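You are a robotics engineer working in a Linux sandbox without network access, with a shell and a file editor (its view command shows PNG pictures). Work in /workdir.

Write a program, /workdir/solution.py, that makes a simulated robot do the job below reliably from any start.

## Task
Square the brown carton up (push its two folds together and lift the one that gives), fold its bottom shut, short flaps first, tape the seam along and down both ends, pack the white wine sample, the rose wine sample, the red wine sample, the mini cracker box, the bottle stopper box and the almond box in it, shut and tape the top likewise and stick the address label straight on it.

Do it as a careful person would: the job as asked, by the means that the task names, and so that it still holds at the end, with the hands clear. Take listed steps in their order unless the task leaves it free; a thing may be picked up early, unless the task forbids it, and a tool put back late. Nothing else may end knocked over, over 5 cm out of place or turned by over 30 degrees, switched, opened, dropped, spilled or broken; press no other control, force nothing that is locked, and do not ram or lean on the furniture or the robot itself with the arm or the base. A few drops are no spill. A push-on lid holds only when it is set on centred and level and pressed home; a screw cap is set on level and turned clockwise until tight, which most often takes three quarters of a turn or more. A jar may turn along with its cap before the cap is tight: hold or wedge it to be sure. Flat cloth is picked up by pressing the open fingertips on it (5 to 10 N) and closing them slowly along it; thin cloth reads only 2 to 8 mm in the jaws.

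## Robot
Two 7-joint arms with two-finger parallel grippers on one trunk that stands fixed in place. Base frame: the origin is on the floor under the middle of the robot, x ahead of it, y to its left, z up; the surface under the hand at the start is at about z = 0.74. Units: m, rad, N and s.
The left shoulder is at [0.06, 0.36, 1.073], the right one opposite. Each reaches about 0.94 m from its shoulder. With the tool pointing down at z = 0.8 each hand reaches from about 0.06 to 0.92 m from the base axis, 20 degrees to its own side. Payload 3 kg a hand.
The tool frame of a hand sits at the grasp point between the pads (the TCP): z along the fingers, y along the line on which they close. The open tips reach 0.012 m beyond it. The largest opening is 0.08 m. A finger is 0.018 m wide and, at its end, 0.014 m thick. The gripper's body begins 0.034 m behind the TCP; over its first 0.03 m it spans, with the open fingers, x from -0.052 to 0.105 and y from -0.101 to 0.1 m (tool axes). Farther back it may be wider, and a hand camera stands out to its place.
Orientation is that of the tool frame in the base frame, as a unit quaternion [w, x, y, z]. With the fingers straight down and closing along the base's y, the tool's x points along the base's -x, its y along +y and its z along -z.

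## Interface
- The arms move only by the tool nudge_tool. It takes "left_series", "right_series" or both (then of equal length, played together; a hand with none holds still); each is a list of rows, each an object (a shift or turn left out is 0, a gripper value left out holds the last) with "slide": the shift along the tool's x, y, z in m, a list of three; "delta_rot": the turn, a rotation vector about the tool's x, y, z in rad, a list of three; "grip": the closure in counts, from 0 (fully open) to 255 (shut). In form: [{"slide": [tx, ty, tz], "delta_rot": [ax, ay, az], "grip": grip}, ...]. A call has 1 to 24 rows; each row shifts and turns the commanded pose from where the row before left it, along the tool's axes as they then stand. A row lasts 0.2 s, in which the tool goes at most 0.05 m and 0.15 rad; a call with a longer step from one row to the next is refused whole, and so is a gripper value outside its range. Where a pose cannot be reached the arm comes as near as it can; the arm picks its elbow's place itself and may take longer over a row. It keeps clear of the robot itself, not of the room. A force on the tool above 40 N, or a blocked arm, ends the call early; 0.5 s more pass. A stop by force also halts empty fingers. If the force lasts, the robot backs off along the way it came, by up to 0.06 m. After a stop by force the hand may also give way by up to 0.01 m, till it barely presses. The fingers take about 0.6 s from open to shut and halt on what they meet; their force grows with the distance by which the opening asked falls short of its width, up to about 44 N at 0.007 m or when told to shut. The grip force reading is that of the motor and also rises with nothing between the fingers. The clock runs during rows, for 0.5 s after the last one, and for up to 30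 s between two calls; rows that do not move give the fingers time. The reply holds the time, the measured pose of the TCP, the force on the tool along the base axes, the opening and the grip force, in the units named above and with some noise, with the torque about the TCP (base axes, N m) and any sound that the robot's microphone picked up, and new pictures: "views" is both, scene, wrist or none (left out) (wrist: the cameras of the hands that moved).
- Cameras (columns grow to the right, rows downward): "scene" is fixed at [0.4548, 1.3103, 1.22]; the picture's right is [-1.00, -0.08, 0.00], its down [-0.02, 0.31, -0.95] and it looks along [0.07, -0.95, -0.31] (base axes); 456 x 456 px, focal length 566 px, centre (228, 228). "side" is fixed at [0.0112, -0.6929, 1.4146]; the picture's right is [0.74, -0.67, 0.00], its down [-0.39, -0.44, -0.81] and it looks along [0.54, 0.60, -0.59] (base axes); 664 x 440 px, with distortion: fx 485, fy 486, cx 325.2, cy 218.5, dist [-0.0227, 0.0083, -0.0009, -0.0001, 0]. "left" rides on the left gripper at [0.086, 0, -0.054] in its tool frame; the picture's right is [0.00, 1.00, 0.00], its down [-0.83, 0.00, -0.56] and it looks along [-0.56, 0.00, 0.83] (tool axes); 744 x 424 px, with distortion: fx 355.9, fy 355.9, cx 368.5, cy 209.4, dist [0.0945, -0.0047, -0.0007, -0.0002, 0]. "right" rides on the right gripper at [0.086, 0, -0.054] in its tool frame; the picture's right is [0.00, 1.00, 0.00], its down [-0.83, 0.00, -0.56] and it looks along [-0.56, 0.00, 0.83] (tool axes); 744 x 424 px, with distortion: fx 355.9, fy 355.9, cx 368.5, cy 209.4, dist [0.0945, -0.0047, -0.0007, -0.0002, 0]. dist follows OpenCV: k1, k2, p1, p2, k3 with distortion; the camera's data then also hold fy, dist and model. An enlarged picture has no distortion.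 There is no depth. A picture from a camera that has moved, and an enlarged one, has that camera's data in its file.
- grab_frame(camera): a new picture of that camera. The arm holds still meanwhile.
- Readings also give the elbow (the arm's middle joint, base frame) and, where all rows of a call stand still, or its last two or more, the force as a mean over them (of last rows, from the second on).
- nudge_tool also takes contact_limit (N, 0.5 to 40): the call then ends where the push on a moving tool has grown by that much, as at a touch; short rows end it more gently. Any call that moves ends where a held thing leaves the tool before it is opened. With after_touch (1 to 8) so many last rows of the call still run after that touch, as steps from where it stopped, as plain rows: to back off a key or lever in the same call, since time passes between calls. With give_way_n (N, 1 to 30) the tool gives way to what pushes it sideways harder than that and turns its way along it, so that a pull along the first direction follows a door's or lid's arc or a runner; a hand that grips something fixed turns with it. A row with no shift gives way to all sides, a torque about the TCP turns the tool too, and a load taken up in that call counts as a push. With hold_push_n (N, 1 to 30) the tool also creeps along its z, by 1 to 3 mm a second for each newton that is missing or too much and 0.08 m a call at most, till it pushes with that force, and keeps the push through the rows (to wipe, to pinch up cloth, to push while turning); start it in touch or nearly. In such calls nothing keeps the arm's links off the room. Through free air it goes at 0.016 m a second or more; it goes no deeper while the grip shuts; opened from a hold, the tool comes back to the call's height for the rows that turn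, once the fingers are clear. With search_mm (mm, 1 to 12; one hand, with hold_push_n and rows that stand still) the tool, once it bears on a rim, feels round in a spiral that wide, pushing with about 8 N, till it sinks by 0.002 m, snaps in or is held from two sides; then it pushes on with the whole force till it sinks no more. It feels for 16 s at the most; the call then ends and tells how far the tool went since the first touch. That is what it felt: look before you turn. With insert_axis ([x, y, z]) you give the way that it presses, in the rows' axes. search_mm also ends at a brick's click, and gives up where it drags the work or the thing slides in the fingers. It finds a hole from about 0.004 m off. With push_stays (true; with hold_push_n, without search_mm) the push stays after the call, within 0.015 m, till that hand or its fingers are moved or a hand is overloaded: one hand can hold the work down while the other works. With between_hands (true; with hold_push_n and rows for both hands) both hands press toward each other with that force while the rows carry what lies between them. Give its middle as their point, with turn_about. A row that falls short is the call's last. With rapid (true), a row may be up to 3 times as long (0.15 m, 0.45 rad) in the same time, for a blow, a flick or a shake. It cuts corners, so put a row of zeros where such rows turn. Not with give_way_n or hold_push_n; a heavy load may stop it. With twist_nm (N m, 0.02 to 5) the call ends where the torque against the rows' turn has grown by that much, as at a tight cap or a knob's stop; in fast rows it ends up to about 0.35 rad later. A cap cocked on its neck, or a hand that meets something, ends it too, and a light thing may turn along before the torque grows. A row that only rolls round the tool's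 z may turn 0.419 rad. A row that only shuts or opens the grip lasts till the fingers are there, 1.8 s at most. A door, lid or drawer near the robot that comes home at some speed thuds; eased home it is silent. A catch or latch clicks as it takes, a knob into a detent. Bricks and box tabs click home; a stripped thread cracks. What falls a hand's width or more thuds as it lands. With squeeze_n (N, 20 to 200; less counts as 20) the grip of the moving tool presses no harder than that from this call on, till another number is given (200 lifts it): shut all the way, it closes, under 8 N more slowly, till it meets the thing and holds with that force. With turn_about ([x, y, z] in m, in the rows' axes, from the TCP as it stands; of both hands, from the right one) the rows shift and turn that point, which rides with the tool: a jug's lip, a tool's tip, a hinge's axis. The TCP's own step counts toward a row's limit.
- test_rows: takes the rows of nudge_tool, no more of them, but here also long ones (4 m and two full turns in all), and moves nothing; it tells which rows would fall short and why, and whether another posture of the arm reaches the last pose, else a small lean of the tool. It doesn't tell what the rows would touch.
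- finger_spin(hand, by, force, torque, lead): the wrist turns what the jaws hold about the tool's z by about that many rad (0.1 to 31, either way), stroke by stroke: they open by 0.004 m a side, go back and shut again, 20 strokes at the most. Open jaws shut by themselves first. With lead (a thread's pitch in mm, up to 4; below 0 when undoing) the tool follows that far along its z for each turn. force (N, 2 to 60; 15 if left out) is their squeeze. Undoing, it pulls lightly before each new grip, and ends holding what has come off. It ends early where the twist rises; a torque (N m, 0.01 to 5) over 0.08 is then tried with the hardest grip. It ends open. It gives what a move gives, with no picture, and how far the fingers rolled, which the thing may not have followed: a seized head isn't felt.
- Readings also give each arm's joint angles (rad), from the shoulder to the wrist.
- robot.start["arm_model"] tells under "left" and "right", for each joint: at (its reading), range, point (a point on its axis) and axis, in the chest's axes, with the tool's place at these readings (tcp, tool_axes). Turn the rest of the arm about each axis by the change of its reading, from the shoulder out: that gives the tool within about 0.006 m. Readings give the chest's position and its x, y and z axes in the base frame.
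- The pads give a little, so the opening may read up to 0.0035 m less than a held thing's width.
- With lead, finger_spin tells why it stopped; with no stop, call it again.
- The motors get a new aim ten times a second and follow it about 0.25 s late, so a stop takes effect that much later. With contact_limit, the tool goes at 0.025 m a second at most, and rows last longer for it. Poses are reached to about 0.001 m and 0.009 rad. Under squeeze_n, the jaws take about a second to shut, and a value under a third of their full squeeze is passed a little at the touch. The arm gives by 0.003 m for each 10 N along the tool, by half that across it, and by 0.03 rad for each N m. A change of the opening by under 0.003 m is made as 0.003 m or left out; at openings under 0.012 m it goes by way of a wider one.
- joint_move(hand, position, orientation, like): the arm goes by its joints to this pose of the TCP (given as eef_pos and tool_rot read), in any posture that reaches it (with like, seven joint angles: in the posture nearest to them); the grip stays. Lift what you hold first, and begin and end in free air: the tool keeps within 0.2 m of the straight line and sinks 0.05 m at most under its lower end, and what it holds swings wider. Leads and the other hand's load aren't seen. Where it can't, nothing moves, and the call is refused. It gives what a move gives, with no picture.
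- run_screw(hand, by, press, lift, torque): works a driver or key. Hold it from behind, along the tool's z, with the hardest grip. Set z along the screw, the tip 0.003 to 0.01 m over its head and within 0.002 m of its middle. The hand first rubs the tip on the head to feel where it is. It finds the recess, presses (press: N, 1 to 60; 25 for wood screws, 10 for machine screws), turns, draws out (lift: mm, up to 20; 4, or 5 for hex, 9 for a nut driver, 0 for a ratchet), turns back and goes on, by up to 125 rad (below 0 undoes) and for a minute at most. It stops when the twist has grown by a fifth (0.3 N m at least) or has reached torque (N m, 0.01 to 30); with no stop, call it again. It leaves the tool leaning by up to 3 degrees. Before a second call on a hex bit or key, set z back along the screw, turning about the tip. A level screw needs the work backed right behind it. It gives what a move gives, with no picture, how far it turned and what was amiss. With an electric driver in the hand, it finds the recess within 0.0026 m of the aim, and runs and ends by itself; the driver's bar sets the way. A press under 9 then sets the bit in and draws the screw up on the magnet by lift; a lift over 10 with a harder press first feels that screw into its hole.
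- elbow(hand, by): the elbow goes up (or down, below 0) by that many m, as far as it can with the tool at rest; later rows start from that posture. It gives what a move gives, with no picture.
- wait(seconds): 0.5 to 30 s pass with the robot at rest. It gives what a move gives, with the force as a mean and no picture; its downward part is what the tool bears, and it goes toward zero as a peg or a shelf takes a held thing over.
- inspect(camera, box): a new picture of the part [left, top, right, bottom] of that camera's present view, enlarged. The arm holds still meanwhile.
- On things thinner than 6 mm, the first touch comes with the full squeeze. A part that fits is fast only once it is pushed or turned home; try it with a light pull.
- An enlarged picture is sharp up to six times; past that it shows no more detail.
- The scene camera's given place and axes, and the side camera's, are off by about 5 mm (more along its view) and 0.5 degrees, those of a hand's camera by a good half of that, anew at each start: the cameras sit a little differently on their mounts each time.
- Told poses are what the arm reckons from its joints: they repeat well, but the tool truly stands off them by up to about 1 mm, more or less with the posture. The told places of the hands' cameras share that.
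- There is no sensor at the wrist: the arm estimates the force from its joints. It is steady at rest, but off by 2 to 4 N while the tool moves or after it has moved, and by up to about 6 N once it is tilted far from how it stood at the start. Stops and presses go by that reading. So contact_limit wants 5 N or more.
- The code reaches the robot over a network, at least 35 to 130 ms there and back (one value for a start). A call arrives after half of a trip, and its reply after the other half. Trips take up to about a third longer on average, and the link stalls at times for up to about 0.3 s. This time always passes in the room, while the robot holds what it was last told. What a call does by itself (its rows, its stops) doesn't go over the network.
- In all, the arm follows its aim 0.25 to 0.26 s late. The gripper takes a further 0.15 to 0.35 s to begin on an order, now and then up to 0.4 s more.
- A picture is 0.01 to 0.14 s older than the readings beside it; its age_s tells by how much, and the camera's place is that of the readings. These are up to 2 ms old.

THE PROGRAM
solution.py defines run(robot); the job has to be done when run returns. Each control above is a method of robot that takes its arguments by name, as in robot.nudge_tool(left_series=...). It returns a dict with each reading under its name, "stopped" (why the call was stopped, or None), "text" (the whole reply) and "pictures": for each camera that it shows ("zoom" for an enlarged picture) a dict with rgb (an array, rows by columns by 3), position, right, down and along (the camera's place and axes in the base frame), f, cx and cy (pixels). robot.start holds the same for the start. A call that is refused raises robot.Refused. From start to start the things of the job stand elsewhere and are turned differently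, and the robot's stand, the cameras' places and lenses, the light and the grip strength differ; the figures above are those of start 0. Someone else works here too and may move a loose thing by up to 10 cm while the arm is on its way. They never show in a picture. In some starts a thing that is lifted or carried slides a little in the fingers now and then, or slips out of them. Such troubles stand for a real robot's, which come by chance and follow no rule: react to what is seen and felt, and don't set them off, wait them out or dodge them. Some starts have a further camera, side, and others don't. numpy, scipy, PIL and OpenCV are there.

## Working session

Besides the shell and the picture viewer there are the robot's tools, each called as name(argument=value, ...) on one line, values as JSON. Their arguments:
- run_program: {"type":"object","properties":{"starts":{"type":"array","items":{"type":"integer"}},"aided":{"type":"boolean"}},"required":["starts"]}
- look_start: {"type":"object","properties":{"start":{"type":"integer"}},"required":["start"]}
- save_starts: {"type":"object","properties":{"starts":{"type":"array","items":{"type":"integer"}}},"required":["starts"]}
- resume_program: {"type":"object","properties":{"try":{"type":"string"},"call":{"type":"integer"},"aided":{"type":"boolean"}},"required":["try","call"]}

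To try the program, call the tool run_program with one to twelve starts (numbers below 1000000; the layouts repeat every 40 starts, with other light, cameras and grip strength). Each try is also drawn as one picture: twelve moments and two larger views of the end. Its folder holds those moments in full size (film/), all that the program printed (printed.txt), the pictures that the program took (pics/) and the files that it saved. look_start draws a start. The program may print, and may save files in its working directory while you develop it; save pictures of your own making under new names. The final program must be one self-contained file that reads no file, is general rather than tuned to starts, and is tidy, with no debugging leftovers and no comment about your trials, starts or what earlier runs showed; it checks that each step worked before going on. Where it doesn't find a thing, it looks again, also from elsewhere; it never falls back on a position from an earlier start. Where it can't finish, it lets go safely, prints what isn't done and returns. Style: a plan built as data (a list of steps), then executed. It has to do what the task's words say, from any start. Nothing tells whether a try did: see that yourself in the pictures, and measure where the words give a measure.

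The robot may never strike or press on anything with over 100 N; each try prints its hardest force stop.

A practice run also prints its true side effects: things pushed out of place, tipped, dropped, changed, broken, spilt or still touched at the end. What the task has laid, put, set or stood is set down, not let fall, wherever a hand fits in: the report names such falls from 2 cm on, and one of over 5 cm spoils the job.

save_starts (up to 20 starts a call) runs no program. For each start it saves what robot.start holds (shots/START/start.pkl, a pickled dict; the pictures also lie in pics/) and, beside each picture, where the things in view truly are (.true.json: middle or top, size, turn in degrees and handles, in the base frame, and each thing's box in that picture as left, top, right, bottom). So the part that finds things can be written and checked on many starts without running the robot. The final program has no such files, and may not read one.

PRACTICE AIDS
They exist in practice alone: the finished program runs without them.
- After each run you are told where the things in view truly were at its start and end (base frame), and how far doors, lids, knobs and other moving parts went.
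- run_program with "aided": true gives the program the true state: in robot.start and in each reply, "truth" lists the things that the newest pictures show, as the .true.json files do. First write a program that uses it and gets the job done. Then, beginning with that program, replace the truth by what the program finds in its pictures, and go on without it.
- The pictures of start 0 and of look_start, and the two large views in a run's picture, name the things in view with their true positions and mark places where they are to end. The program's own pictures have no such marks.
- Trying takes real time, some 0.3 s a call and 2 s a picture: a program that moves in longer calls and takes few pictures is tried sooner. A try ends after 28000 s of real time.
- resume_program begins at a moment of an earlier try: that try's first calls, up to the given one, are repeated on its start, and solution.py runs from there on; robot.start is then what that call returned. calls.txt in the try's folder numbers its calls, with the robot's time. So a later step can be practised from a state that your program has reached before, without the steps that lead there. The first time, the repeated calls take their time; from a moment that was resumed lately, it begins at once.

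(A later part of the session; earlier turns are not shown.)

```bash
cd /workdir; cat src/d_things.py src/e_views.py
```

```text
# ---------------------------------------------------------------- the things of the job

@dataclass(frozen=True, eq=False)
class Shape:
    """A thing as it lies: its paint, the faces that bear it, and blocks (least and most corner) that it fills.

    It is looked for at the yaws, and taken as found if its outline matches so well.
    A hand takes it at the grip, across the width that it has there, or drags it by pressing on the top.
    If it stands on its edge, its underside faces left (1) or right (-1).
    """
    paint: tuple
    faces: np.ndarray
    blocks: tuple
    yaws: range = range(0, 180, 10)
    match: float = 0.4
    grip: np.ndarray = None
    width: float = 0.0
    top: np.ndarray = None
    underside: int = 0

    @property
    def size(self):
        return np.ptp(np.reshape(self.blocks, (-1, 3)), axis=0)


@dataclass
class Place:
    """Where a thing is: its middle and the bearing of its length."""
    middle: np.ndarray
    yaw: float
    shape: Shape = None

    @property
    def along(self):
        return heading(self.yaw)

    @property
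    def across(self):
        return heading(self.yaw + 90)

    @property
    def axes(self):
        return np.column_stack([self.along, self.across, UP])

    def at(self, along=0.0, across=0.0, up=0.0):
        return self.middle + self.axes @ (along, across, up)

    def outer(self, points):
        """Points given in the thing's own axes, in the base frame."""
        return points @ self.axes.T + self.middle

    def inner(self, points):
        return (points - self.middle) @ self.axes


def block_faces(least, most):
    """The top and the sides of a block."""
    (x0, y0, z0), (x1, y1, z1) = least, most
    foot, top = (np.array([(x0, y0, z), (x1, y0, z), (x1, y1, z), (x0, y1, z)]) for z in (z0, z1))
    sides = np.stack([foot, np.roll(foot, 1, 0), np.roll(top, 1, 0), top], 1)
    return np.concatenate([[top], sides]) if z1 > z0 else top[None]


def disc_faces(middle, radius):
    return np.array([[middle + radius * heading(a + b) for b in (0, 20, 180, 200)] for a in range(0, 180, 20)])


def lying(paint, *size):
    """The shapes of a small box: on its broad side, on its narrow side and on its end."""
    def shape(length, width, height):
        block = (-length / 2, -width / 2, 0.001), (length / 2, width / 2, height)
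        return Shape(paint, block_faces(*block), (block,), grip=(height - 0.003) * UP, width=width, top=height * UP)

    a, b, c = size
    return [shape(*sides) for sides in dict.fromkeys([(a, b, c), (a, c, b), (b, c, a)])]


def fallen_gun(roll, pitch, shown=344):
    """The tape gun after a fall: rolled about its length, its nose raised, and so many degrees of its spool in sight."""
    rotation = turn(ACROSS, -pitch) @ turn(AHEAD, roll)
    cuts = [[SPOOL + 0.0535 * heading(90 + side * angle) + 0.024 * z * UP for side, z in ((1, 1), (-1, 1), (-1, -1), (1, -1))]
            for angle in np.linspace(8, shown / 2, 8)]
    spool = np.array([[a[i - 1], a[i], b[i], b[i - 1]] for a, b in zip(cuts, cuts[1:]) for i in range(4)] + cuts[::7])
    handle, nose = block_faces(HANDLE[0], (-0.04, *HANDLE[1][1:])), block_faces(*GUN_BLOCKS[2])
    lift = -(spool @ rotation[2]).min() * UP
    plate = block_faces((-0.04, -0.036, 0), (0.09, 0.022, 0.003))
    handle, spool, nose, plate, grip, hub = (points @ rotation.T + lift for points in
                                             (handle, spool, nose, plate, HANDLE_END, at_height(SPOOL, 0.018)))
    blocks = tuple((tuple(part.min((0, 1))), tuple(part.max((0, 1)))) for part in (handle, spool, nose, plate))
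    return Shape((RED, ORANGE), np.concatenate([handle, spool]), blocks, range(0, 360, 5), 0.42, grip, 0.024,
                 at_height(hub, spool[..., 2].max() + 0.003), round(sin(roll)))


LENGTH, WIDTH, DEPTH, FLAP = 0.241, 0.172, 0.101, 0.086
CORNER = LENGTH / 2 + 0.002
BOTTOM_UP, UPRIGHT = TABLE + DEPTH + FLAP, TABLE + DEPTH + 0.002
GRIP, HANDLE_END = vec(-0.036, -0.018, 0.043), vec(-0.135, -0.018, 0.027)
SPOOL, ROLLER, ROLLER_RADIUS = vec(0.036, 0.009, 0.029), vec(0.141, -0.0505, 0.029), 0.012
HANDLE = (-0.152, -0.0285, 0.015), (-0.023, -0.0075, 0.042)
GUN_BLOCKS = HANDLE, ((-0.018, -0.045, 0), (0.09, 0.063, 0.058)), ((0.09, -0.063, 0), (0.154, -0.007, 0.056))
IN_HAND = np.diag([-1.0, 1.0, -1.0])

# A colour is the range of each tone, measured from the table's own. A paint is one colour or several.
ANY = (-9, 9)
CARD = (-1.2, 0.7), (0.11, 0.36), (0.19, 0.52)
DIM_CARD = ANY, (0.03, 0.45), (0.1, 0.8)
PAPER = (0.22, 9), (-0.08, 0.15), (-0.05, 0.25)
CREAM = (0.05, 9), (-0.04, 0.2), (0.03, 0.3)
BLACK = (-9, -0.4), (-0.12, 0.17), (-0.07, 0.5)
GOLD = ANY, (-0.05, 0.16), (0.15, 0.7)
RED = ANY, (0.5, 9), (-0.05, 0.35)
ORANGE = ANY, (0.3, 0.7), (0.45, 9)
GLARE = (0.42, 9), (-0.08, 0.15), (-0.07, 0.25)

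GUN, FRAIL = "tape gun", "mini cracker box"
FLAT_GUN = Shape(RED, np.concatenate([block_faces(*HANDLE), disc_faces(SPOOL + 0.025 * UP, 0.036)]), GUN_BLOCKS,
                 range(0, 360, 5), 0.7, GRIP, 0.022, vec(0.02, 0, 0.056))
UPTURNED_GUN = fallen_gun(180, 0, shown=152)
GUNS_ON_EDGE = [fallen_gun(90, 6.5), *(fallen_gun(-90, pitch) for pitch in range(21, -50, -12))]
BAR = (-0.052, -0.012, 0.02), (0.052, 0.012, 0.044)
TUMBLED_GUN = Shape(RED, block_faces(*BAR), (BAR,), match=0.1, top=0.04 * UP)  # any other way: only the handle tells of it
TABLE_TOP = (-0.4, -0.68, 0), (0.4, 0.68, 0)
BLANK = (-0.2035, -0.1368, 0.009), (0.2035, 0.1368, 0.009)
SHAPES = {
    "table": [Shape(((-0.55, 0.5), (-0.05, 0.05), (-0.06, 0.06)), block_faces(*TABLE_TOP), (TABLE_TOP,), range(-30, 31, 3))],
    "carton": [Shape(CARD, block_faces(*BLANK), (((-0.205, -0.137, 0), (0.205, 0.137, 0.013)),), range(0, 180, 4))],
    GUN: [FLAT_GUN, UPTURNED_GUN, *GUNS_ON_EDGE, TUMBLED_GUN],
    "leaflet": [Shape((CREAM, CARD),
                      np.array([[(x, -0.21, 0), (x, 0.21, 0), (0.092, 0.21, 0.195), (0.092, -0.21, 0.195)] for x in (0, 0.185)]),
                      tuple(((0.47 * z, -0.212, 0), (0.195, 0.212, z + 0.025)) for z in np.arange(0, 0.25, 0.04)),
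                      range(-40, 41, 4))],
    "label": [Shape(PAPER, block_faces((-0.0575, -0.0385, 0.075), (0.0575, 0.0385, 0.075)),
                    (((-0.034, -0.06, 0), (0.086, 0.06, 0.075)), ((-0.057, -0.038, 0.07), (0, 0.038, 0.075))),
                    range(-80, 81, 10))],
    FRAIL: lying((ANY, (0, 0.33), (0.55, 9)), 0.085, 0.042, 0.034),
    "white wine sample": lying((ANY, (-9, -0.13), (0.05, 9)), 0.1, 0.036, 0.036),
    "red wine sample": lying(((-9, 0), (0.4, 9), (-0.25, 0.1)), 0.1, 0.036, 0.036),
    "rose wine sample": lying(((-0.35, 9), (0.2, 0.55), (-0.17, 0.08)), 0.1, 0.036, 0.036),
    "almond box": lying((ANY, (-9, -0.04), (-9, -0.1)), 0.068, 0.042, 0.03),
    "bottle stopper box": lying((BLACK, GOLD, GLARE), 0.072, 0.032, 0.032),
}


def box_at(middle, yaw, hinges):
    """The standing box. Its middle is at the height of the upper flaps' hinges; its block leaves it a little play."""
    return Place(at_height(middle, hinges), yaw, Shape(CARD, None, (((-0.133, -0.098, -0.19), (0.133, 0.098, 0.095)),)))


@dataclass(frozen=True)
class Item:
    """A thing to pack: where along the box and how high the hand lets go, and the gap that is then cleared beside it."""
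    name: str
    along: float
    height: float
    gap: tuple = ()


ITEMS = [
    Item("white wine sample", 0.0245, 0.796, (-0.046, 0.062)),
    Item("rose wine sample", -0.0255, 0.785, (-0.056, 0.052)),
    Item("red wine sample", 0.0245, 0.796, (-0.066, 0.042)),
    Item(FRAIL, -0.0255, 0.787, (-0.038, 0.038)),
    Item("bottle stopper box", 0.002, 0.781),
    Item("almond box", 0.0, 0.795),
]
MOVABLE = [GUN] + [item.name for item in ITEMS]


# ---------------------------------------------------------------- room
# What moves is filled with balls, each a row of x, y, z and radius.

HAND_BALLS = np.array(
    [(0, y, z, 0.023) for y in np.linspace(-0.082, 0.082, 9) for z in (-0.057, -0.09)]
    + [(0.0845, 0, -0.054, 0.02), (0.05, 0, -0.085, 0.015), (-0.036, 0, -0.052, 0.018), (0, -0.065, -0.118, 0.025)]
    + [(0, 0, z, 0.046) for z in (-0.13, -0.17, -0.21, -0.25)])


def finger_balls(opening):
    return np.array([(0, side * (opening / 2 + out), z, 0.009) for side in (1, -1)
                     for out, z in ((0.007, 0.003), (0.009, -0.01), (0.013, -0.022), (0.017, -0.034))])


def carried(balls, *poses):
    """Balls given in the tool's axes, at each of the tool's poses."""
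    return np.vstack([np.column_stack([balls[:, :3] @ rotation.T + p, balls[:, 3]]) for p, rotation in poses])


def hand_balls(opening, *poses):
    return carried(np.vstack([HAND_BALLS, finger_balls(opening)]), *poses)


@cache
def block_balls(least, most, step=0.025):
    """Points that fill a block."""
    return grid(*(np.append(first, span(first, last, step)) for first, last in zip(least, most)), 0)


def place_balls(place):
    return carried(np.vstack([block_balls(*block) for block in place.shape.blocks]), (place.middle, place.axes))


@dataclass
class Stage:
    """What a part of the job takes: ways of the hands, each as (hand, opening, poses), and balls for what they move."""
    ways: list
    loads: list = ()

    def balls(self):
        return np.vstack([*self.loads, *(hand_balls(opening, *poses) for _, opening, poses in self.ways)])

    def comfort(self, rig, needed=0.0):
        """The least comfort of the arms, or the first that is less than needed."""
        least = np.inf
        for hand, _, poses in self.ways:
            least = min(least, rig.comfort(hand, poses))
            if least < needed:
                break
        return least


def room(balls, places):
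    """The least gap between balls and things, 0.05 at most, and below zero where they cut into each other."""
    gap = 0.05
    for place in places:
        near = balls[np.hypot(balls[:, 0] - place.middle[0], balls[:, 1] - place.middle[1]) < place.shape.size.max() + 0.06]
        points = place.inner(near[:, :3])
        for least, most in place.shape.blocks:
            x, y, z = np.maximum(least - points, points - most).T
            outside = np.sqrt(np.maximum(x, 0) ** 2 + np.maximum(y, 0) ** 2 + np.maximum(z, 0) ** 2)
            gap = (outside + np.minimum(np.maximum(np.maximum(x, y), z), 0) - near[:, 3]).min(initial=gap)
    return gap


def behind(points, place, eye):
    """Which points a thing of one block hides from an eye."""
    ends = [(corner - place.inner(eye)) / ((points - eye) @ place.axes + 1e-12) for corner in place.shape.blocks[0]]
    return np.minimum(*ends).max(-1) < np.maximum(*ends).min(-1, initial=1)


def covered(points, place, margin):
    """Which points lie over or under a thing, or within a margin of that."""
    flat = place.inner(points)[..., :2]
    return np.any([np.maximum(least[:2] - flat, flat - most[:2]).max(-1) < margin
                   for least, most in place.shape.blocks], 0)


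# ---------------------------------------------------------------- pictures
# A thing is known by its paint and its faces, which are flat and have four corners each.

def tones(rgb):
    """Lightness, red against green and green against blue, all as logarithms."""
    r, g, b = np.moveaxis(np.log(rgb.astype(np.float32) + 12), -1, 0)
    return np.stack([(r + g + b) / 3, r - g, g - b], -1)


def likeness(colours, paint):
    """From 0 to 1, how well tones lie in the ranges of any of a paint's colours."""
    depths = [(np.minimum(colours - least, most - colours) / np.float32([0.4, 0.06, 0.06])).min(-1)
              for least, most in np.float32(paint).reshape(-1, 3, 2).transpose(0, 2, 1)]
    return np.clip(np.max(depths, 0) + 0.5, 0, 1)


def sampled(image, pixels):
    """An image's values at a table of pixels, zero outside of it."""
    return cv2.remap(image, pixels.astype(np.float32), None, cv2.INTER_LINEAR)


@dataclass
class Camera:
    """What is learnt of a hand's camera: how it is shifted and turned on its mount, and the table's tones in it."""
    error: np.ndarray = field(default_factory=lambda: np.zeros(6))
    table: np.ndarray = field(default_factory=lambda: np.zeros(3, np.float32))


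class View:
    """A picture from a hand's camera. Its screens are the places of things that hide what lies behind them."""

    def __init__(self, camera, picture):
        self.camera, self.picture = camera, picture
        self.tones = tones(cv2.GaussianBlur(picture["rgb"], (0, 0), 0.7))
        self.clear = np.ones(self.tones.shape[:2], np.float32)
        self.screens = []
        self.told = np.column_stack([picture[axis] for axis in ("right", "down", "along")])

    @property
    def position(self):
        return self.picture["position"] + self.told @ self.camera.error[:3]

    @property
    def axes(self):
        return self.told @ cv2.Rodrigues(self.camera.error[3:])[0]

    def pixels(self, points):
        local = (points - self.position) @ self.axes
        x, y = np.moveaxis(np.clip(local[..., :2] / np.maximum(local[..., 2:], 1e-3), -2, 2), -1, 0)
        k1, k2, p1, p2, k3 = self.picture.get("dist", np.zeros(5))
        square = np.minimum(x * x + y * y, 2)
        lens = 1 + square * (k1 + square * (k2 + square * k3))
        u = x * lens + 2 * p1 * x * y + p2 * (square + 2 * x * x)
        v = y * lens + 2 * p2 * x * y + p1 * (square + 2 * y * y)
        f = self.picture["f"]
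        return np.stack([self.picture["cx"] + f * u, self.picture["cy"] + self.picture.get("fy", f) * v], -1)

    def colours(self, points):
        """The tones, less the table's, at a table of points, and how clearly each is seen."""
        pixels = self.pixels(points)
        clear = sampled(self.clear, pixels)
        for place in self.screens:
            clear *= ~behind(points, place, self.position)
        return sampled(self.tones, pixels) - self.camera.table, clear

    def hide(self, balls):
        """Marks what balls cover as not to be looked at."""
        middles, radii = balls[:, :3], balls[:, 3]
        depths = (middles - self.position) @ self.axes[:, 2]
        ranges = np.linalg.norm(middles - self.position, axis=1)
        for pixel, depth, reach, radius in zip(self.pixels(middles), depths, ranges, radii):
            if depth > 0.45 * reach > radius / 2:
                size = self.picture["f"] * (radius + 0.005) * reach / depth ** 2
                cv2.circle(self.clear, np.round(pixel).astype(int).tolist(), round(size), 0, -1)

    def planes(self, faces):
        """For each edge of the faces, the normal of the plane through it and the camera."""
        corners = faces - self.position
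        return unit(np.cross(corners, np.roll(corners, -1, 1))).reshape(-1, 3)

    def outline(self, faces):
        """Points on the faces' common outline: their edges, their places from the camera, and the way outward."""
        corners, planes = faces - self.position, self.planes(faces)
        first, second = corners.reshape(-1, 3), np.roll(corners, -1, 1).reshape(-1, 3)
        counts = np.clip(np.linalg.norm(unit(second) - unit(first), axis=1) / 0.012, 1, 20).astype(int)
        edges = np.repeat(np.arange(len(counts)), counts)
        shares = np.concatenate([(np.arange(count) + 0.5) / count for count in counts])
        points = first[edges] + (second - first)[edges] * shares[:, None]
        outward = planes * -np.sign((planes * np.repeat(corners.mean(1), 4, 0)).sum(1, keepdims=True))
        beside = (unit(points) + 0.001 * outward[edges]) @ outward.T
        free = ~(beside.reshape(len(points), -1, 4) < 0).all(2).any(1)
        return edges[free], points[free], outward[edges[free]]

    def shows(self, faces, index, paint):
        """Which points of one face, where it forms the outline, have its paint within and any other colour without."""
        edges, points, outward = self.outline(faces)
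        (outer, inner), clear = self.colours(self.position + unit(points) + 0.008 * np.array([outward, -outward]))
        shown = (np.linalg.norm(outer - inner, axis=1) > 0.08) & (likeness(inner, paint) > 0.3)
        return shown[(clear.min(0) == 1) & (edges // 4 == index)]

    def borders(self, faces, paint, reach):
        """Where paint ends near the faces' outline: edges, rays in the camera's axes, and how sharply (0 to 1)."""
        edges, points, outward = self.outline(faces)
        ranges = np.linalg.norm(points, axis=1, keepdims=True)
        offsets = ranges * 0.002 * np.arange(-1, 1.001, 1 / min(45, 7 + round(2500 * reach)))
        offsets *= offsets.shape[1] // 2
        colours, clear = self.colours(self.position + points[:, None] + offsets[..., None] * outward[:, None])
        drop = correlate1d(likeness(colours, paint), vec(1, 1, 1, 1, 0, -1, -1, -1, -1) / 4)
        contrast = np.linalg.norm(correlate1d(colours, vec(1, 0, -1), 1), axis=2)
        score = np.maximum(drop, 0) * contrast * np.exp(-0.5 * (offsets / reach) ** 2) * (minimum_filter1d(clear, 9) == 1)
        rows, best = np.arange(len(score)), score[:, 1:-1].argmax(1) + 1
        before, peak, after = (score[rows, best + i] for i in (-1, 0, 1))
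        nudge = np.clip((after - before) / (4 * peak - 2 * before - 2 * after + 1e-9), -0.5, 0.5)
        found = points + outward * (offsets[rows, best] + 0.002 * ranges[:, 0] * nudge)[:, None]
        sharpness = np.clip(drop[rows, best] * 2, 0, 1) * np.clip(peak / 0.03, 0, 1)
        seen = minimum_filter1d(clear, 13)[:, offsets.shape[1] // 2] == 1
        return edges[seen], found[seen] @ self.axes, sharpness[seen]


@dataclass
class Guess:
    """A thing's faces as they depend on some values, and how far off the values may be.

    After a fit, "seen" counts the points of its outline in the pictures, and "match" is the share that lie on borders.
    """
    paint: tuple
    faces: object
    values: np.ndarray
    spread: np.ndarray
    seen: int = 0
    match: float = 0.0


def fit(views, guesses, reaches=(0.012, 0.006, 0.003), cameras=()):
    """Moves the guesses, and any cameras on their mounts, till the outlines lie on the borders in the views."""
    slots = [(guess, "values") for guess in guesses] + [(camera, "error") for camera in cameras]
    first = [getattr(*slot) for slot in slots]
    spread = np.concatenate([guess.spread for guess in guesses] + [np.repeat([0.003, 0.005], 3)] * len(cameras))
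    cuts = np.cumsum([len(values) for values in first])[:-1]

    def gaps(guess, borders):
        faces = guess.faces(guess.values)
        return np.concatenate([(view.planes(faces)[edges] @ view.axes * rays).sum(1)
                               for view, (edges, rays, _) in zip(views, borders)])

    def misfit(steps, reach):
        for slot, values, change in zip(slots, first, np.split(steps * spread, cuts)):
            setattr(*slot, values + change)
        off = np.concatenate(list(map(gaps, guesses, found))) / (reach / 3)
        return np.append(np.sign(off) * np.sqrt(np.concatenate(weights) * np.log1p(off ** 2)), steps)

    steps = np.zeros(len(spread))
    for reach in reaches:
        found = [[view.borders(guess.faces(guess.values), guess.paint, reach) for view in views] for guess in guesses]
        weights = [np.concatenate([sharpness for _, _, sharpness in borders]) for borders in found]
        steps = least_squares(misfit, steps, args=(reach,), ftol=1e-3, max_nfev=8).x
        misfit(steps, reach)
    for guess, borders, weight in zip(guesses, found, weights):
        guess.seen = len(weight)
        guess.match = weight @ (np.abs(gaps(guess, borders)) < reaches[-1]) / max(guess.seen, 1)


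class Chart:
    """A level grid over the table, with how much the views show a paint, or something else, at each point."""

    def __init__(self, views, paint, level, cell):
        x, y = np.meshgrid(np.arange(0.1, 1.4, cell), np.arange(-0.95, 0.95, cell))
        self.cell, self.points = cell, np.stack([x, y, np.full_like(x, level)], -1)
        seen = [view.colours(self.points) for view in views]
        count = sum(clear for _, clear in seen)
        self.painted = sum(likeness(colours, paint) * clear for colours, clear in seen) / (count + 0.1)
        self.bare = (count + 0.05) / (count + 0.1) - self.painted

    def search(self, faces, yaws):
        """Score, middle and yaw at which the faces, seen from above, best cover the paint and leave none around."""
        half = math.ceil(np.linalg.norm(faces[..., :2], axis=2).max() / self.cell) + 6
        best = -np.inf, None, None
        for yaw in yaws:
            inside = np.zeros((2 * half + 1, 2 * half + 1), np.float32)
            for face in (faces @ turn(UP, yaw).T)[..., :2] / self.cell + half:
                cv2.fillConvexPoly(inside, np.round(face).astype(np.int32), 1)
            around = cv2.dilate(inside, cv2.getStructuringElement(cv2.MORPH_ELLIPSE, (11, 11))) - inside
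            score = sum(cv2.filter2D(layer, -1, part / part.sum(), borderType=cv2.BORDER_CONSTANT)
                        for layer, part in ((self.painted, inside), (self.bare, around))) - 1
            if score.max() > best[0]:
                best = score.max(), at_height(self.points.reshape(-1, 3)[score.argmax()], TABLE), yaw
        return best
```

```bash
cd /workdir; cat src/a_geometry.py src/b_arm.py src/c_rig.py
```

```text
"""Square up a flat carton, tape its bottom, pack six things, tape its top and label it."""
import math
from contextlib import suppress
from dataclasses import dataclass, field, replace
from functools import cache
from itertools import product

import cv2
import numpy as np
from scipy.ndimage import correlate1d, minimum_filter1d
from scipy.optimize import least_squares
from scipy.spatial.transform import Rotation

LEFT, RIGHT = "left", "right"
HANDS = (LEFT, RIGHT)
OTHER = {LEFT: RIGHT, RIGHT: LEFT}
SIDE = {LEFT: 1.0, RIGHT: -1.0}
AHEAD, ACROSS, UP = np.eye(3)
SHOULDER = {hand: np.array([0.06, 0.36 * SIDE[hand], 0]) for hand in HANDS}
TABLE = 0.74


class Trouble(Exception):
    """A step did not do what it should."""


class Unseen(Trouble):
    """A thing was not found from anywhere."""


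# ---------------------------------------------------------------- geometry
# Angles are in degrees unless a name says otherwise. A pose is (position, rotation matrix).

def vec(*values):
    return np.array(values, float)


def unit(v):
    return v / (np.linalg.norm(v, axis=-1, keepdims=True) + 1e-12)


def sin(degrees):
    return math.sin(math.radians(degrees))


def cos(degrees):
    return math.cos(math.radians(degrees))


def heading(degrees):
    return vec(cos(degrees), sin(degrees), 0)


def bearing(v):
    return math.degrees(math.atan2(v[1], v[0]))


def wrap(degrees, period=360):
    return (degrees + period / 2) % period - period / 2


def at_height(p, z):
    return vec(p[0], p[1], z)


def turn(axis, degrees):
    return Rotation.from_rotvec(unit(axis) * math.radians(degrees)).as_matrix()


def from_rotvec(v):
    return Rotation.from_rotvec(v).as_matrix()


def to_rotvec(matrix):
    return Rotation.from_matrix(matrix).as_rotvec()


def aimed(fingers, camera):
    """The tool's rotation with the fingers along one direction and the camera toward another."""
    z = unit(fingers)
    x = unit(camera - z * (camera @ z))
    return np.column_stack([x, np.cross(z, x), z])


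def leaning(toward, degrees, camera):
    """The tool pointing down, its wrist leaning toward a level direction."""
    return aimed(-UP * cos(degrees) - toward * sin(degrees), camera)


def moved(pose, shift):
    return pose[0] + shift, pose[1]


def between(a, b, share):
    return a[0] + (b[0] - a[0]) * share, a[1] @ from_rotvec(to_rotvec(a[1].T @ b[1]) * share)


def apart(a, b):
    """The distance (m) and the angle (rad) between two poses."""
    return np.linalg.norm(a[0] - b[0]), np.linalg.norm(to_rotvec(a[1].T @ b[1]))


def span(first, last, step):
    """Values after the first up to the last, at most a step apart."""
    return np.linspace(first, last, max(1, math.ceil(abs(last - first) / step - 1e-9)) + 1)[1:]


def in_steps(poses, pace, swing):
    """The poses after the first on a way, at most a pace (m) and a swing (rad) apart."""
    return [between(a, b, share) for a, b in zip(poses, poses[1:]) for distance, angle in [apart(a, b)]
            for share in span(0, 1, 1 / max(1, distance / pace, angle / swing))]


def stretch(hand, p):
    """How far a point lies from a shoulder, seen from above."""
    return math.dist(p[:2], SHOULDER[hand][:2])


def grid(*lines):
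    """All combinations of some lists of values, one in each row."""
    return np.stack(np.meshgrid(*lines), -1).reshape(-1, len(lines)).astype(float)

# ---------------------------------------------------------------- arm kinematics

class Arm:
    """The kinematics of one arm, worked out for many postures at once."""

    def __init__(self, start, hand):
        model = start["arm_model"][hand]
        origin, axes = np.array(start["chest position"]), np.array(start["chest axes"]).T
        self.side = SIDE[hand]
        self.zero = np.array(model["at"])
        self.low, self.high = np.array(model["range"]).T
        self.low[3] = 0.55  # the elbow is never quite stretched
        self.points = np.array(model["point"]) @ axes.T + origin
        self.axes = np.array([unit(axes @ axis) for axis in model["axis"]])
        self.tcp = axes @ model["tcp"] + origin
        self.tool = axes @ np.array(model["tool_axes"]).T
        self.cross = np.array([np.cross(axis, -np.eye(3)) for axis in self.axes])
        low = vec(-1.6, -1.2, -1.8, 0.6, -2.4, 0.2, self.low[6])
        high = vec(1.6, 1.4, 1.8, 2.8, 2.4, 2.6, self.high[6])
        self.seeds = np.random.default_rng(0).uniform(low, high, (120, 7))

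    def chain(self, q):
        """The tool's positions and rotations, and each joint's point and axis."""
        rotation, offset = np.tile(np.eye(3), (len(q), 1, 1)), np.zeros((len(q), 3))
        points, axes = [], []
        for i, k in enumerate(self.cross):
            point = rotation @ self.points[i] + offset
            points.append(point)
            axes.append(rotation @ self.axes[i])
            angle = (q[:, i] - self.zero[i])[:, None, None]
            rotation = rotation @ (np.eye(3) + np.sin(angle) * k + (1 - np.cos(angle)) * (k @ k))
            offset = point - rotation @ self.points[i]
        return rotation @ self.tcp + offset, rotation @ self.tool, np.stack(points, 1), np.stack(axes, 1)

    def play(self, q):
        return np.minimum(q - self.low, self.high - q)

    def solve(self, q, pose, rounds):
        """Postures near q that reach the pose, easing off the joint limits, and what each misses it by."""
        for _ in range(rounds):
            p, rotation, points, axes = self.chain(q)
            error = np.hstack([pose[0] - p, 0.3 * to_rotvec(pose[1] @ rotation.transpose(0, 2, 1))])
            jacobian = np.concatenate([np.cross(axes, p[:, None] - points), 0.3 * axes], 2)
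            damping = 1e-4 + 0.3 * (error ** 2).sum(1)
            square = jacobian.transpose(0, 2, 1) @ jacobian + damping[:, None, None] * np.eye(6)
            ease = 0.2 * np.sign(self.low + self.high - 2 * q) * np.maximum(0, 0.4 - self.play(q))
            rest = error - np.einsum("nji,nj->ni", jacobian, ease)
            step = ease + (jacobian @ np.linalg.solve(square, rest[..., None]))[..., 0]
            q = np.clip(q + step, self.low, self.high)
        return q, np.linalg.norm(error, axis=1)

    def balls(self, q):
        """The middles of balls that fill the forearm from the elbow on, the wrist's housing and the hand."""
        p, rotation, points, axes = self.chain(q)
        elbow, wrist = points[:, 3], points[:, 5]
        forearm = [elbow + (wrist - elbow) * share for share in np.linspace(0, 1, 6)]
        hand = [p - rotation[:, :, 2] * back for back in (0.24, 0.17, 0.1)]
        return np.stack(forearm + [wrist + 0.085 * axes[:, 5]] + hand, 1)

    def comfort(self, q, miss, others):
        """Above zero for postures that reach with play at the joints and keep off the table and the other arm."""
        balls = self.balls(q)[:, :7]
        x, y, z = balls[:, 0].T
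        lacking = [1.05 - z, 0.16 - self.side * y, -0.12 - x, 0.27 - np.hypot(x, y), TABLE + 0.125 - balls[..., 2].min(1)]
        cramped = (4, 3, 3, 3, 6) @ np.maximum(lacking, 0)
        if others is not None:
            cramped += np.maximum(0, 0.19 - np.linalg.norm(balls[:, :6, None] - others, axis=3).min((1, 2))) * 6
        return np.minimum(self.play(q).min(1), 0.45) - cramped - 100 * np.maximum(0, miss - 0.001)

    def plan(self, way, now=None, others=None):
        """The best posture in which to begin a way of poses, and its least comfort along the way."""
        q, miss = self.solve(self.seeds if now is None else np.vstack([now, self.seeds]), way[0], 30)
        score = self.comfort(q, miss, others)
        kept = np.argsort(-score)[:40]
        first, q, score = q[kept], q[kept], score[kept]
        for pose in in_steps(way, 0.08, 0.3):
            q, miss = self.solve(q, pose, 5)
            score = np.minimum(score, self.comfort(q, miss, others))
        effort = 0.02 * np.abs(first[:, [0, 2, 4]]).sum(1)
        if now is not None:
            effort += 0.01 * np.abs(first - now).sum(1)
        best = np.argmax(score - effort)
        return first[best], score[best]


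# ---------------------------------------------------------------- moving the robot

TIP = 0.012
OPEN = 0.08
FREE = 1.06
REST = {hand: (vec(0.42, 0.46 * SIDE[hand], 1.14), aimed(-UP, -AHEAD)) for hand in HANDS}


def rising(hand, pose, z):
    """Two poses that lead up to a height: straight up, and then a little nearer if the arm is far out."""
    nearer = unit(at_height(SHOULDER[hand] - pose[0], 0)) * np.interp(stretch(hand, pose[0]), [0.7, 0.78], [0, 0.05])
    return [moved(pose, 0.56 * (z - pose[0][2]) * UP), moved(pose, (z - pose[0][2]) * UP + nearer)]


class Rig:
    """The robot's controls, with poses in the base frame."""

    def __init__(self, robot):
        self.robot = robot
        self.reading = robot.start
        self.arms = {hand: Arm(robot.start, hand) for hand in HANDS}
        self.aim = {hand: self.pose(hand) for hand in HANDS}

    def pose(self, hand):
        w, x, y, z = self.reading[hand + "_tool_rot"]
        return np.array(self.reading[hand + "_eef_pos"]), Rotation.from_quat([x, y, z, w]).as_matrix()

    def force(self, hand):
        return np.array(self.reading[hand + "_contact_force"])

    def width(self, hand):
        return self.reading[hand + "_grip_width"]

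    def holds(self, hand):
        return self.reading[hand + "_gripper_force"] > 0.9 and self.width(hand) > 0.012

    def joints(self, hand):
        return np.array(self.reading[hand + "_joint angles"])

    def call(self, control, **arguments):
        self.reading = getattr(self.robot, control)(**arguments)
        if self.reading["stopped"]:
            self.aim = {hand: self.pose(hand) for hand in HANDS}
        return self.reading["stopped"]

    def wait(self, seconds):
        self.call("wait", seconds=seconds)

    def grip(self, openings, squeeze=None):
        """Opens or shuts hands, given as {hand: opening}; a squeeze holds until the next one is given."""
        rows = {hand + "_series": [{"grip": round(255 * (1 - opening / OPEN))}] for hand, opening in openings.items()}
        self.call("nudge_tool", **rows, **({"squeeze_n": squeeze} if squeeze else {}))

    def stations(self, ways, pace, swing):
        """The ways cut into rows, each a {hand: pose}."""
        rows, here = [], {hand: self.aim[hand] for hand in ways}
        for poses in zip(*ways.values()):
            there = dict(zip(ways, poses))
            steps = [apart(here[hand], there[hand]) for hand in ways]
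            count = max(1, *(max(distance / pace, angle / swing) for distance, angle in steps))
            rows += [{hand: between(here[hand], there[hand], share) for hand in ways}
                     for share in span(0, 1, 1 / count)]
            here = there
        return rows

    def follow(self, ways, pace=0.045, swing=0.14, gently=False, pressing=False, touch=None, **options):
        """Takes the hands along {hand: poses} together. With touch (N), tells whether they met something."""
        if touch:
            options["contact_limit"] = touch
        rows = self.stations(ways, pace, swing)
        size = 20 if gently else 24
        for first in range(0, len(rows), size):
            part = rows[first:first + size]
            if gently:
                part = self.eased(part)
            series = {hand + "_series": self.series(hand, [row[hand] for row in part]) for hand in ways}
            stopped = self.call("nudge_tool", **series, **options)
            if stopped and touch and "as much as was asked" in stopped:
                return True
            if stopped:
                raise Trouble(stopped)
            for hand in ways:
                distance, angle = apart(self.pose(hand), self.aim[hand])
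                short = (distance > 0.016 or angle > 0.07 + 0.04 * pressing) and "hold_push_n" not in options
                if short or not (pressing or touch):
                    self.aim[hand] = self.pose(hand)
                if short:
                    raise Trouble(f"the {hand} hand fell short by {distance:.3f} m and {angle:.2f} rad")
        return False

    def eased(self, rows):
        """The rows with the first and the last cut up, for a soft start and stop."""
        def part(a, b, share):
            return {hand: between(a[hand], b[hand], share) for hand in b}

        if len(rows) == 1:
            rows = [part(self.aim, rows[0], 0.5), rows[0]]
        return ([part(self.aim, rows[0], share) for share in (0.15, 0.5)] + rows[:-1]
                + [part(rows[-2], rows[-1], share) for share in (0.5, 0.85)] + rows[-1:])

    def series(self, hand, poses):
        rows = []
        for p, rotation in poses:
            p0, rotation0 = self.aim[hand]
            rows.append({"slide": (rotation0.T @ (p - p0)).tolist(),
                         "delta_rot": to_rotvec(rotation0.T @ rotation).tolist()})
            self.aim[hand] = p, rotation
        return rows

    def move(self, hand, *poses, **options):
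        return self.follow({hand: poses}, **options)

    def shift(self, hand, *shifts, **options):
        """Moves a hand by one shift after another."""
        return self.move(hand, *(moved(self.aim[hand], shift) for shift in np.cumsum(shifts, 0)), **options)

    def rise(self, hand, z):
        """Lifts a hand to a height, if it is lower."""
        if self.aim[hand][0][2] < z - 0.005:
            self.move(hand, *rising(hand, self.aim[hand], z))

    def swing(self, hand, pose, *then):
        """Goes through free air by the joints, into a posture that suits the poses that come next."""
        if not self.swung(hand, [pose, *then]):
            self.swung(hand, [REST[hand]])
            if not self.swung(hand, [pose, *then]):
                self.move(hand, pose)

    def swung(self, hand, way):
        other = self.arms[OTHER[hand]].balls(self.joints(OTHER[hand])[None])[0]
        posture, comfort = self.arms[hand].plan(way, self.joints(hand), other)
        if comfort < 0.15: log('  COMFORT', hand, '%.2f' % comfort)  # dev
        x, y, z, w = Rotation.from_matrix(way[0][1]).as_quat().tolist()
        try:
            stopped = self.call("joint_move", hand=hand, position=way[0][0].tolist(), orientation=[w, x, y, z],
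                                like=posture.tolist())
        except self.robot.Refused:
            log('  REFUSED', hand, way[0][0], sys.exc_info()[1])  # dev
            return False
        self.aim[hand] = self.pose(hand)
        if stopped:
            raise Trouble(stopped)
        return True

    def rest(self, *hands):
        for hand in hands:
            if sum(apart(self.aim[hand], REST[hand])) > 0.03:
                self.rise(hand, FREE)
                self.swing(hand, REST[hand])

    def comfort(self, hand, way):
        return self.arms[hand].plan(way)[1]
```

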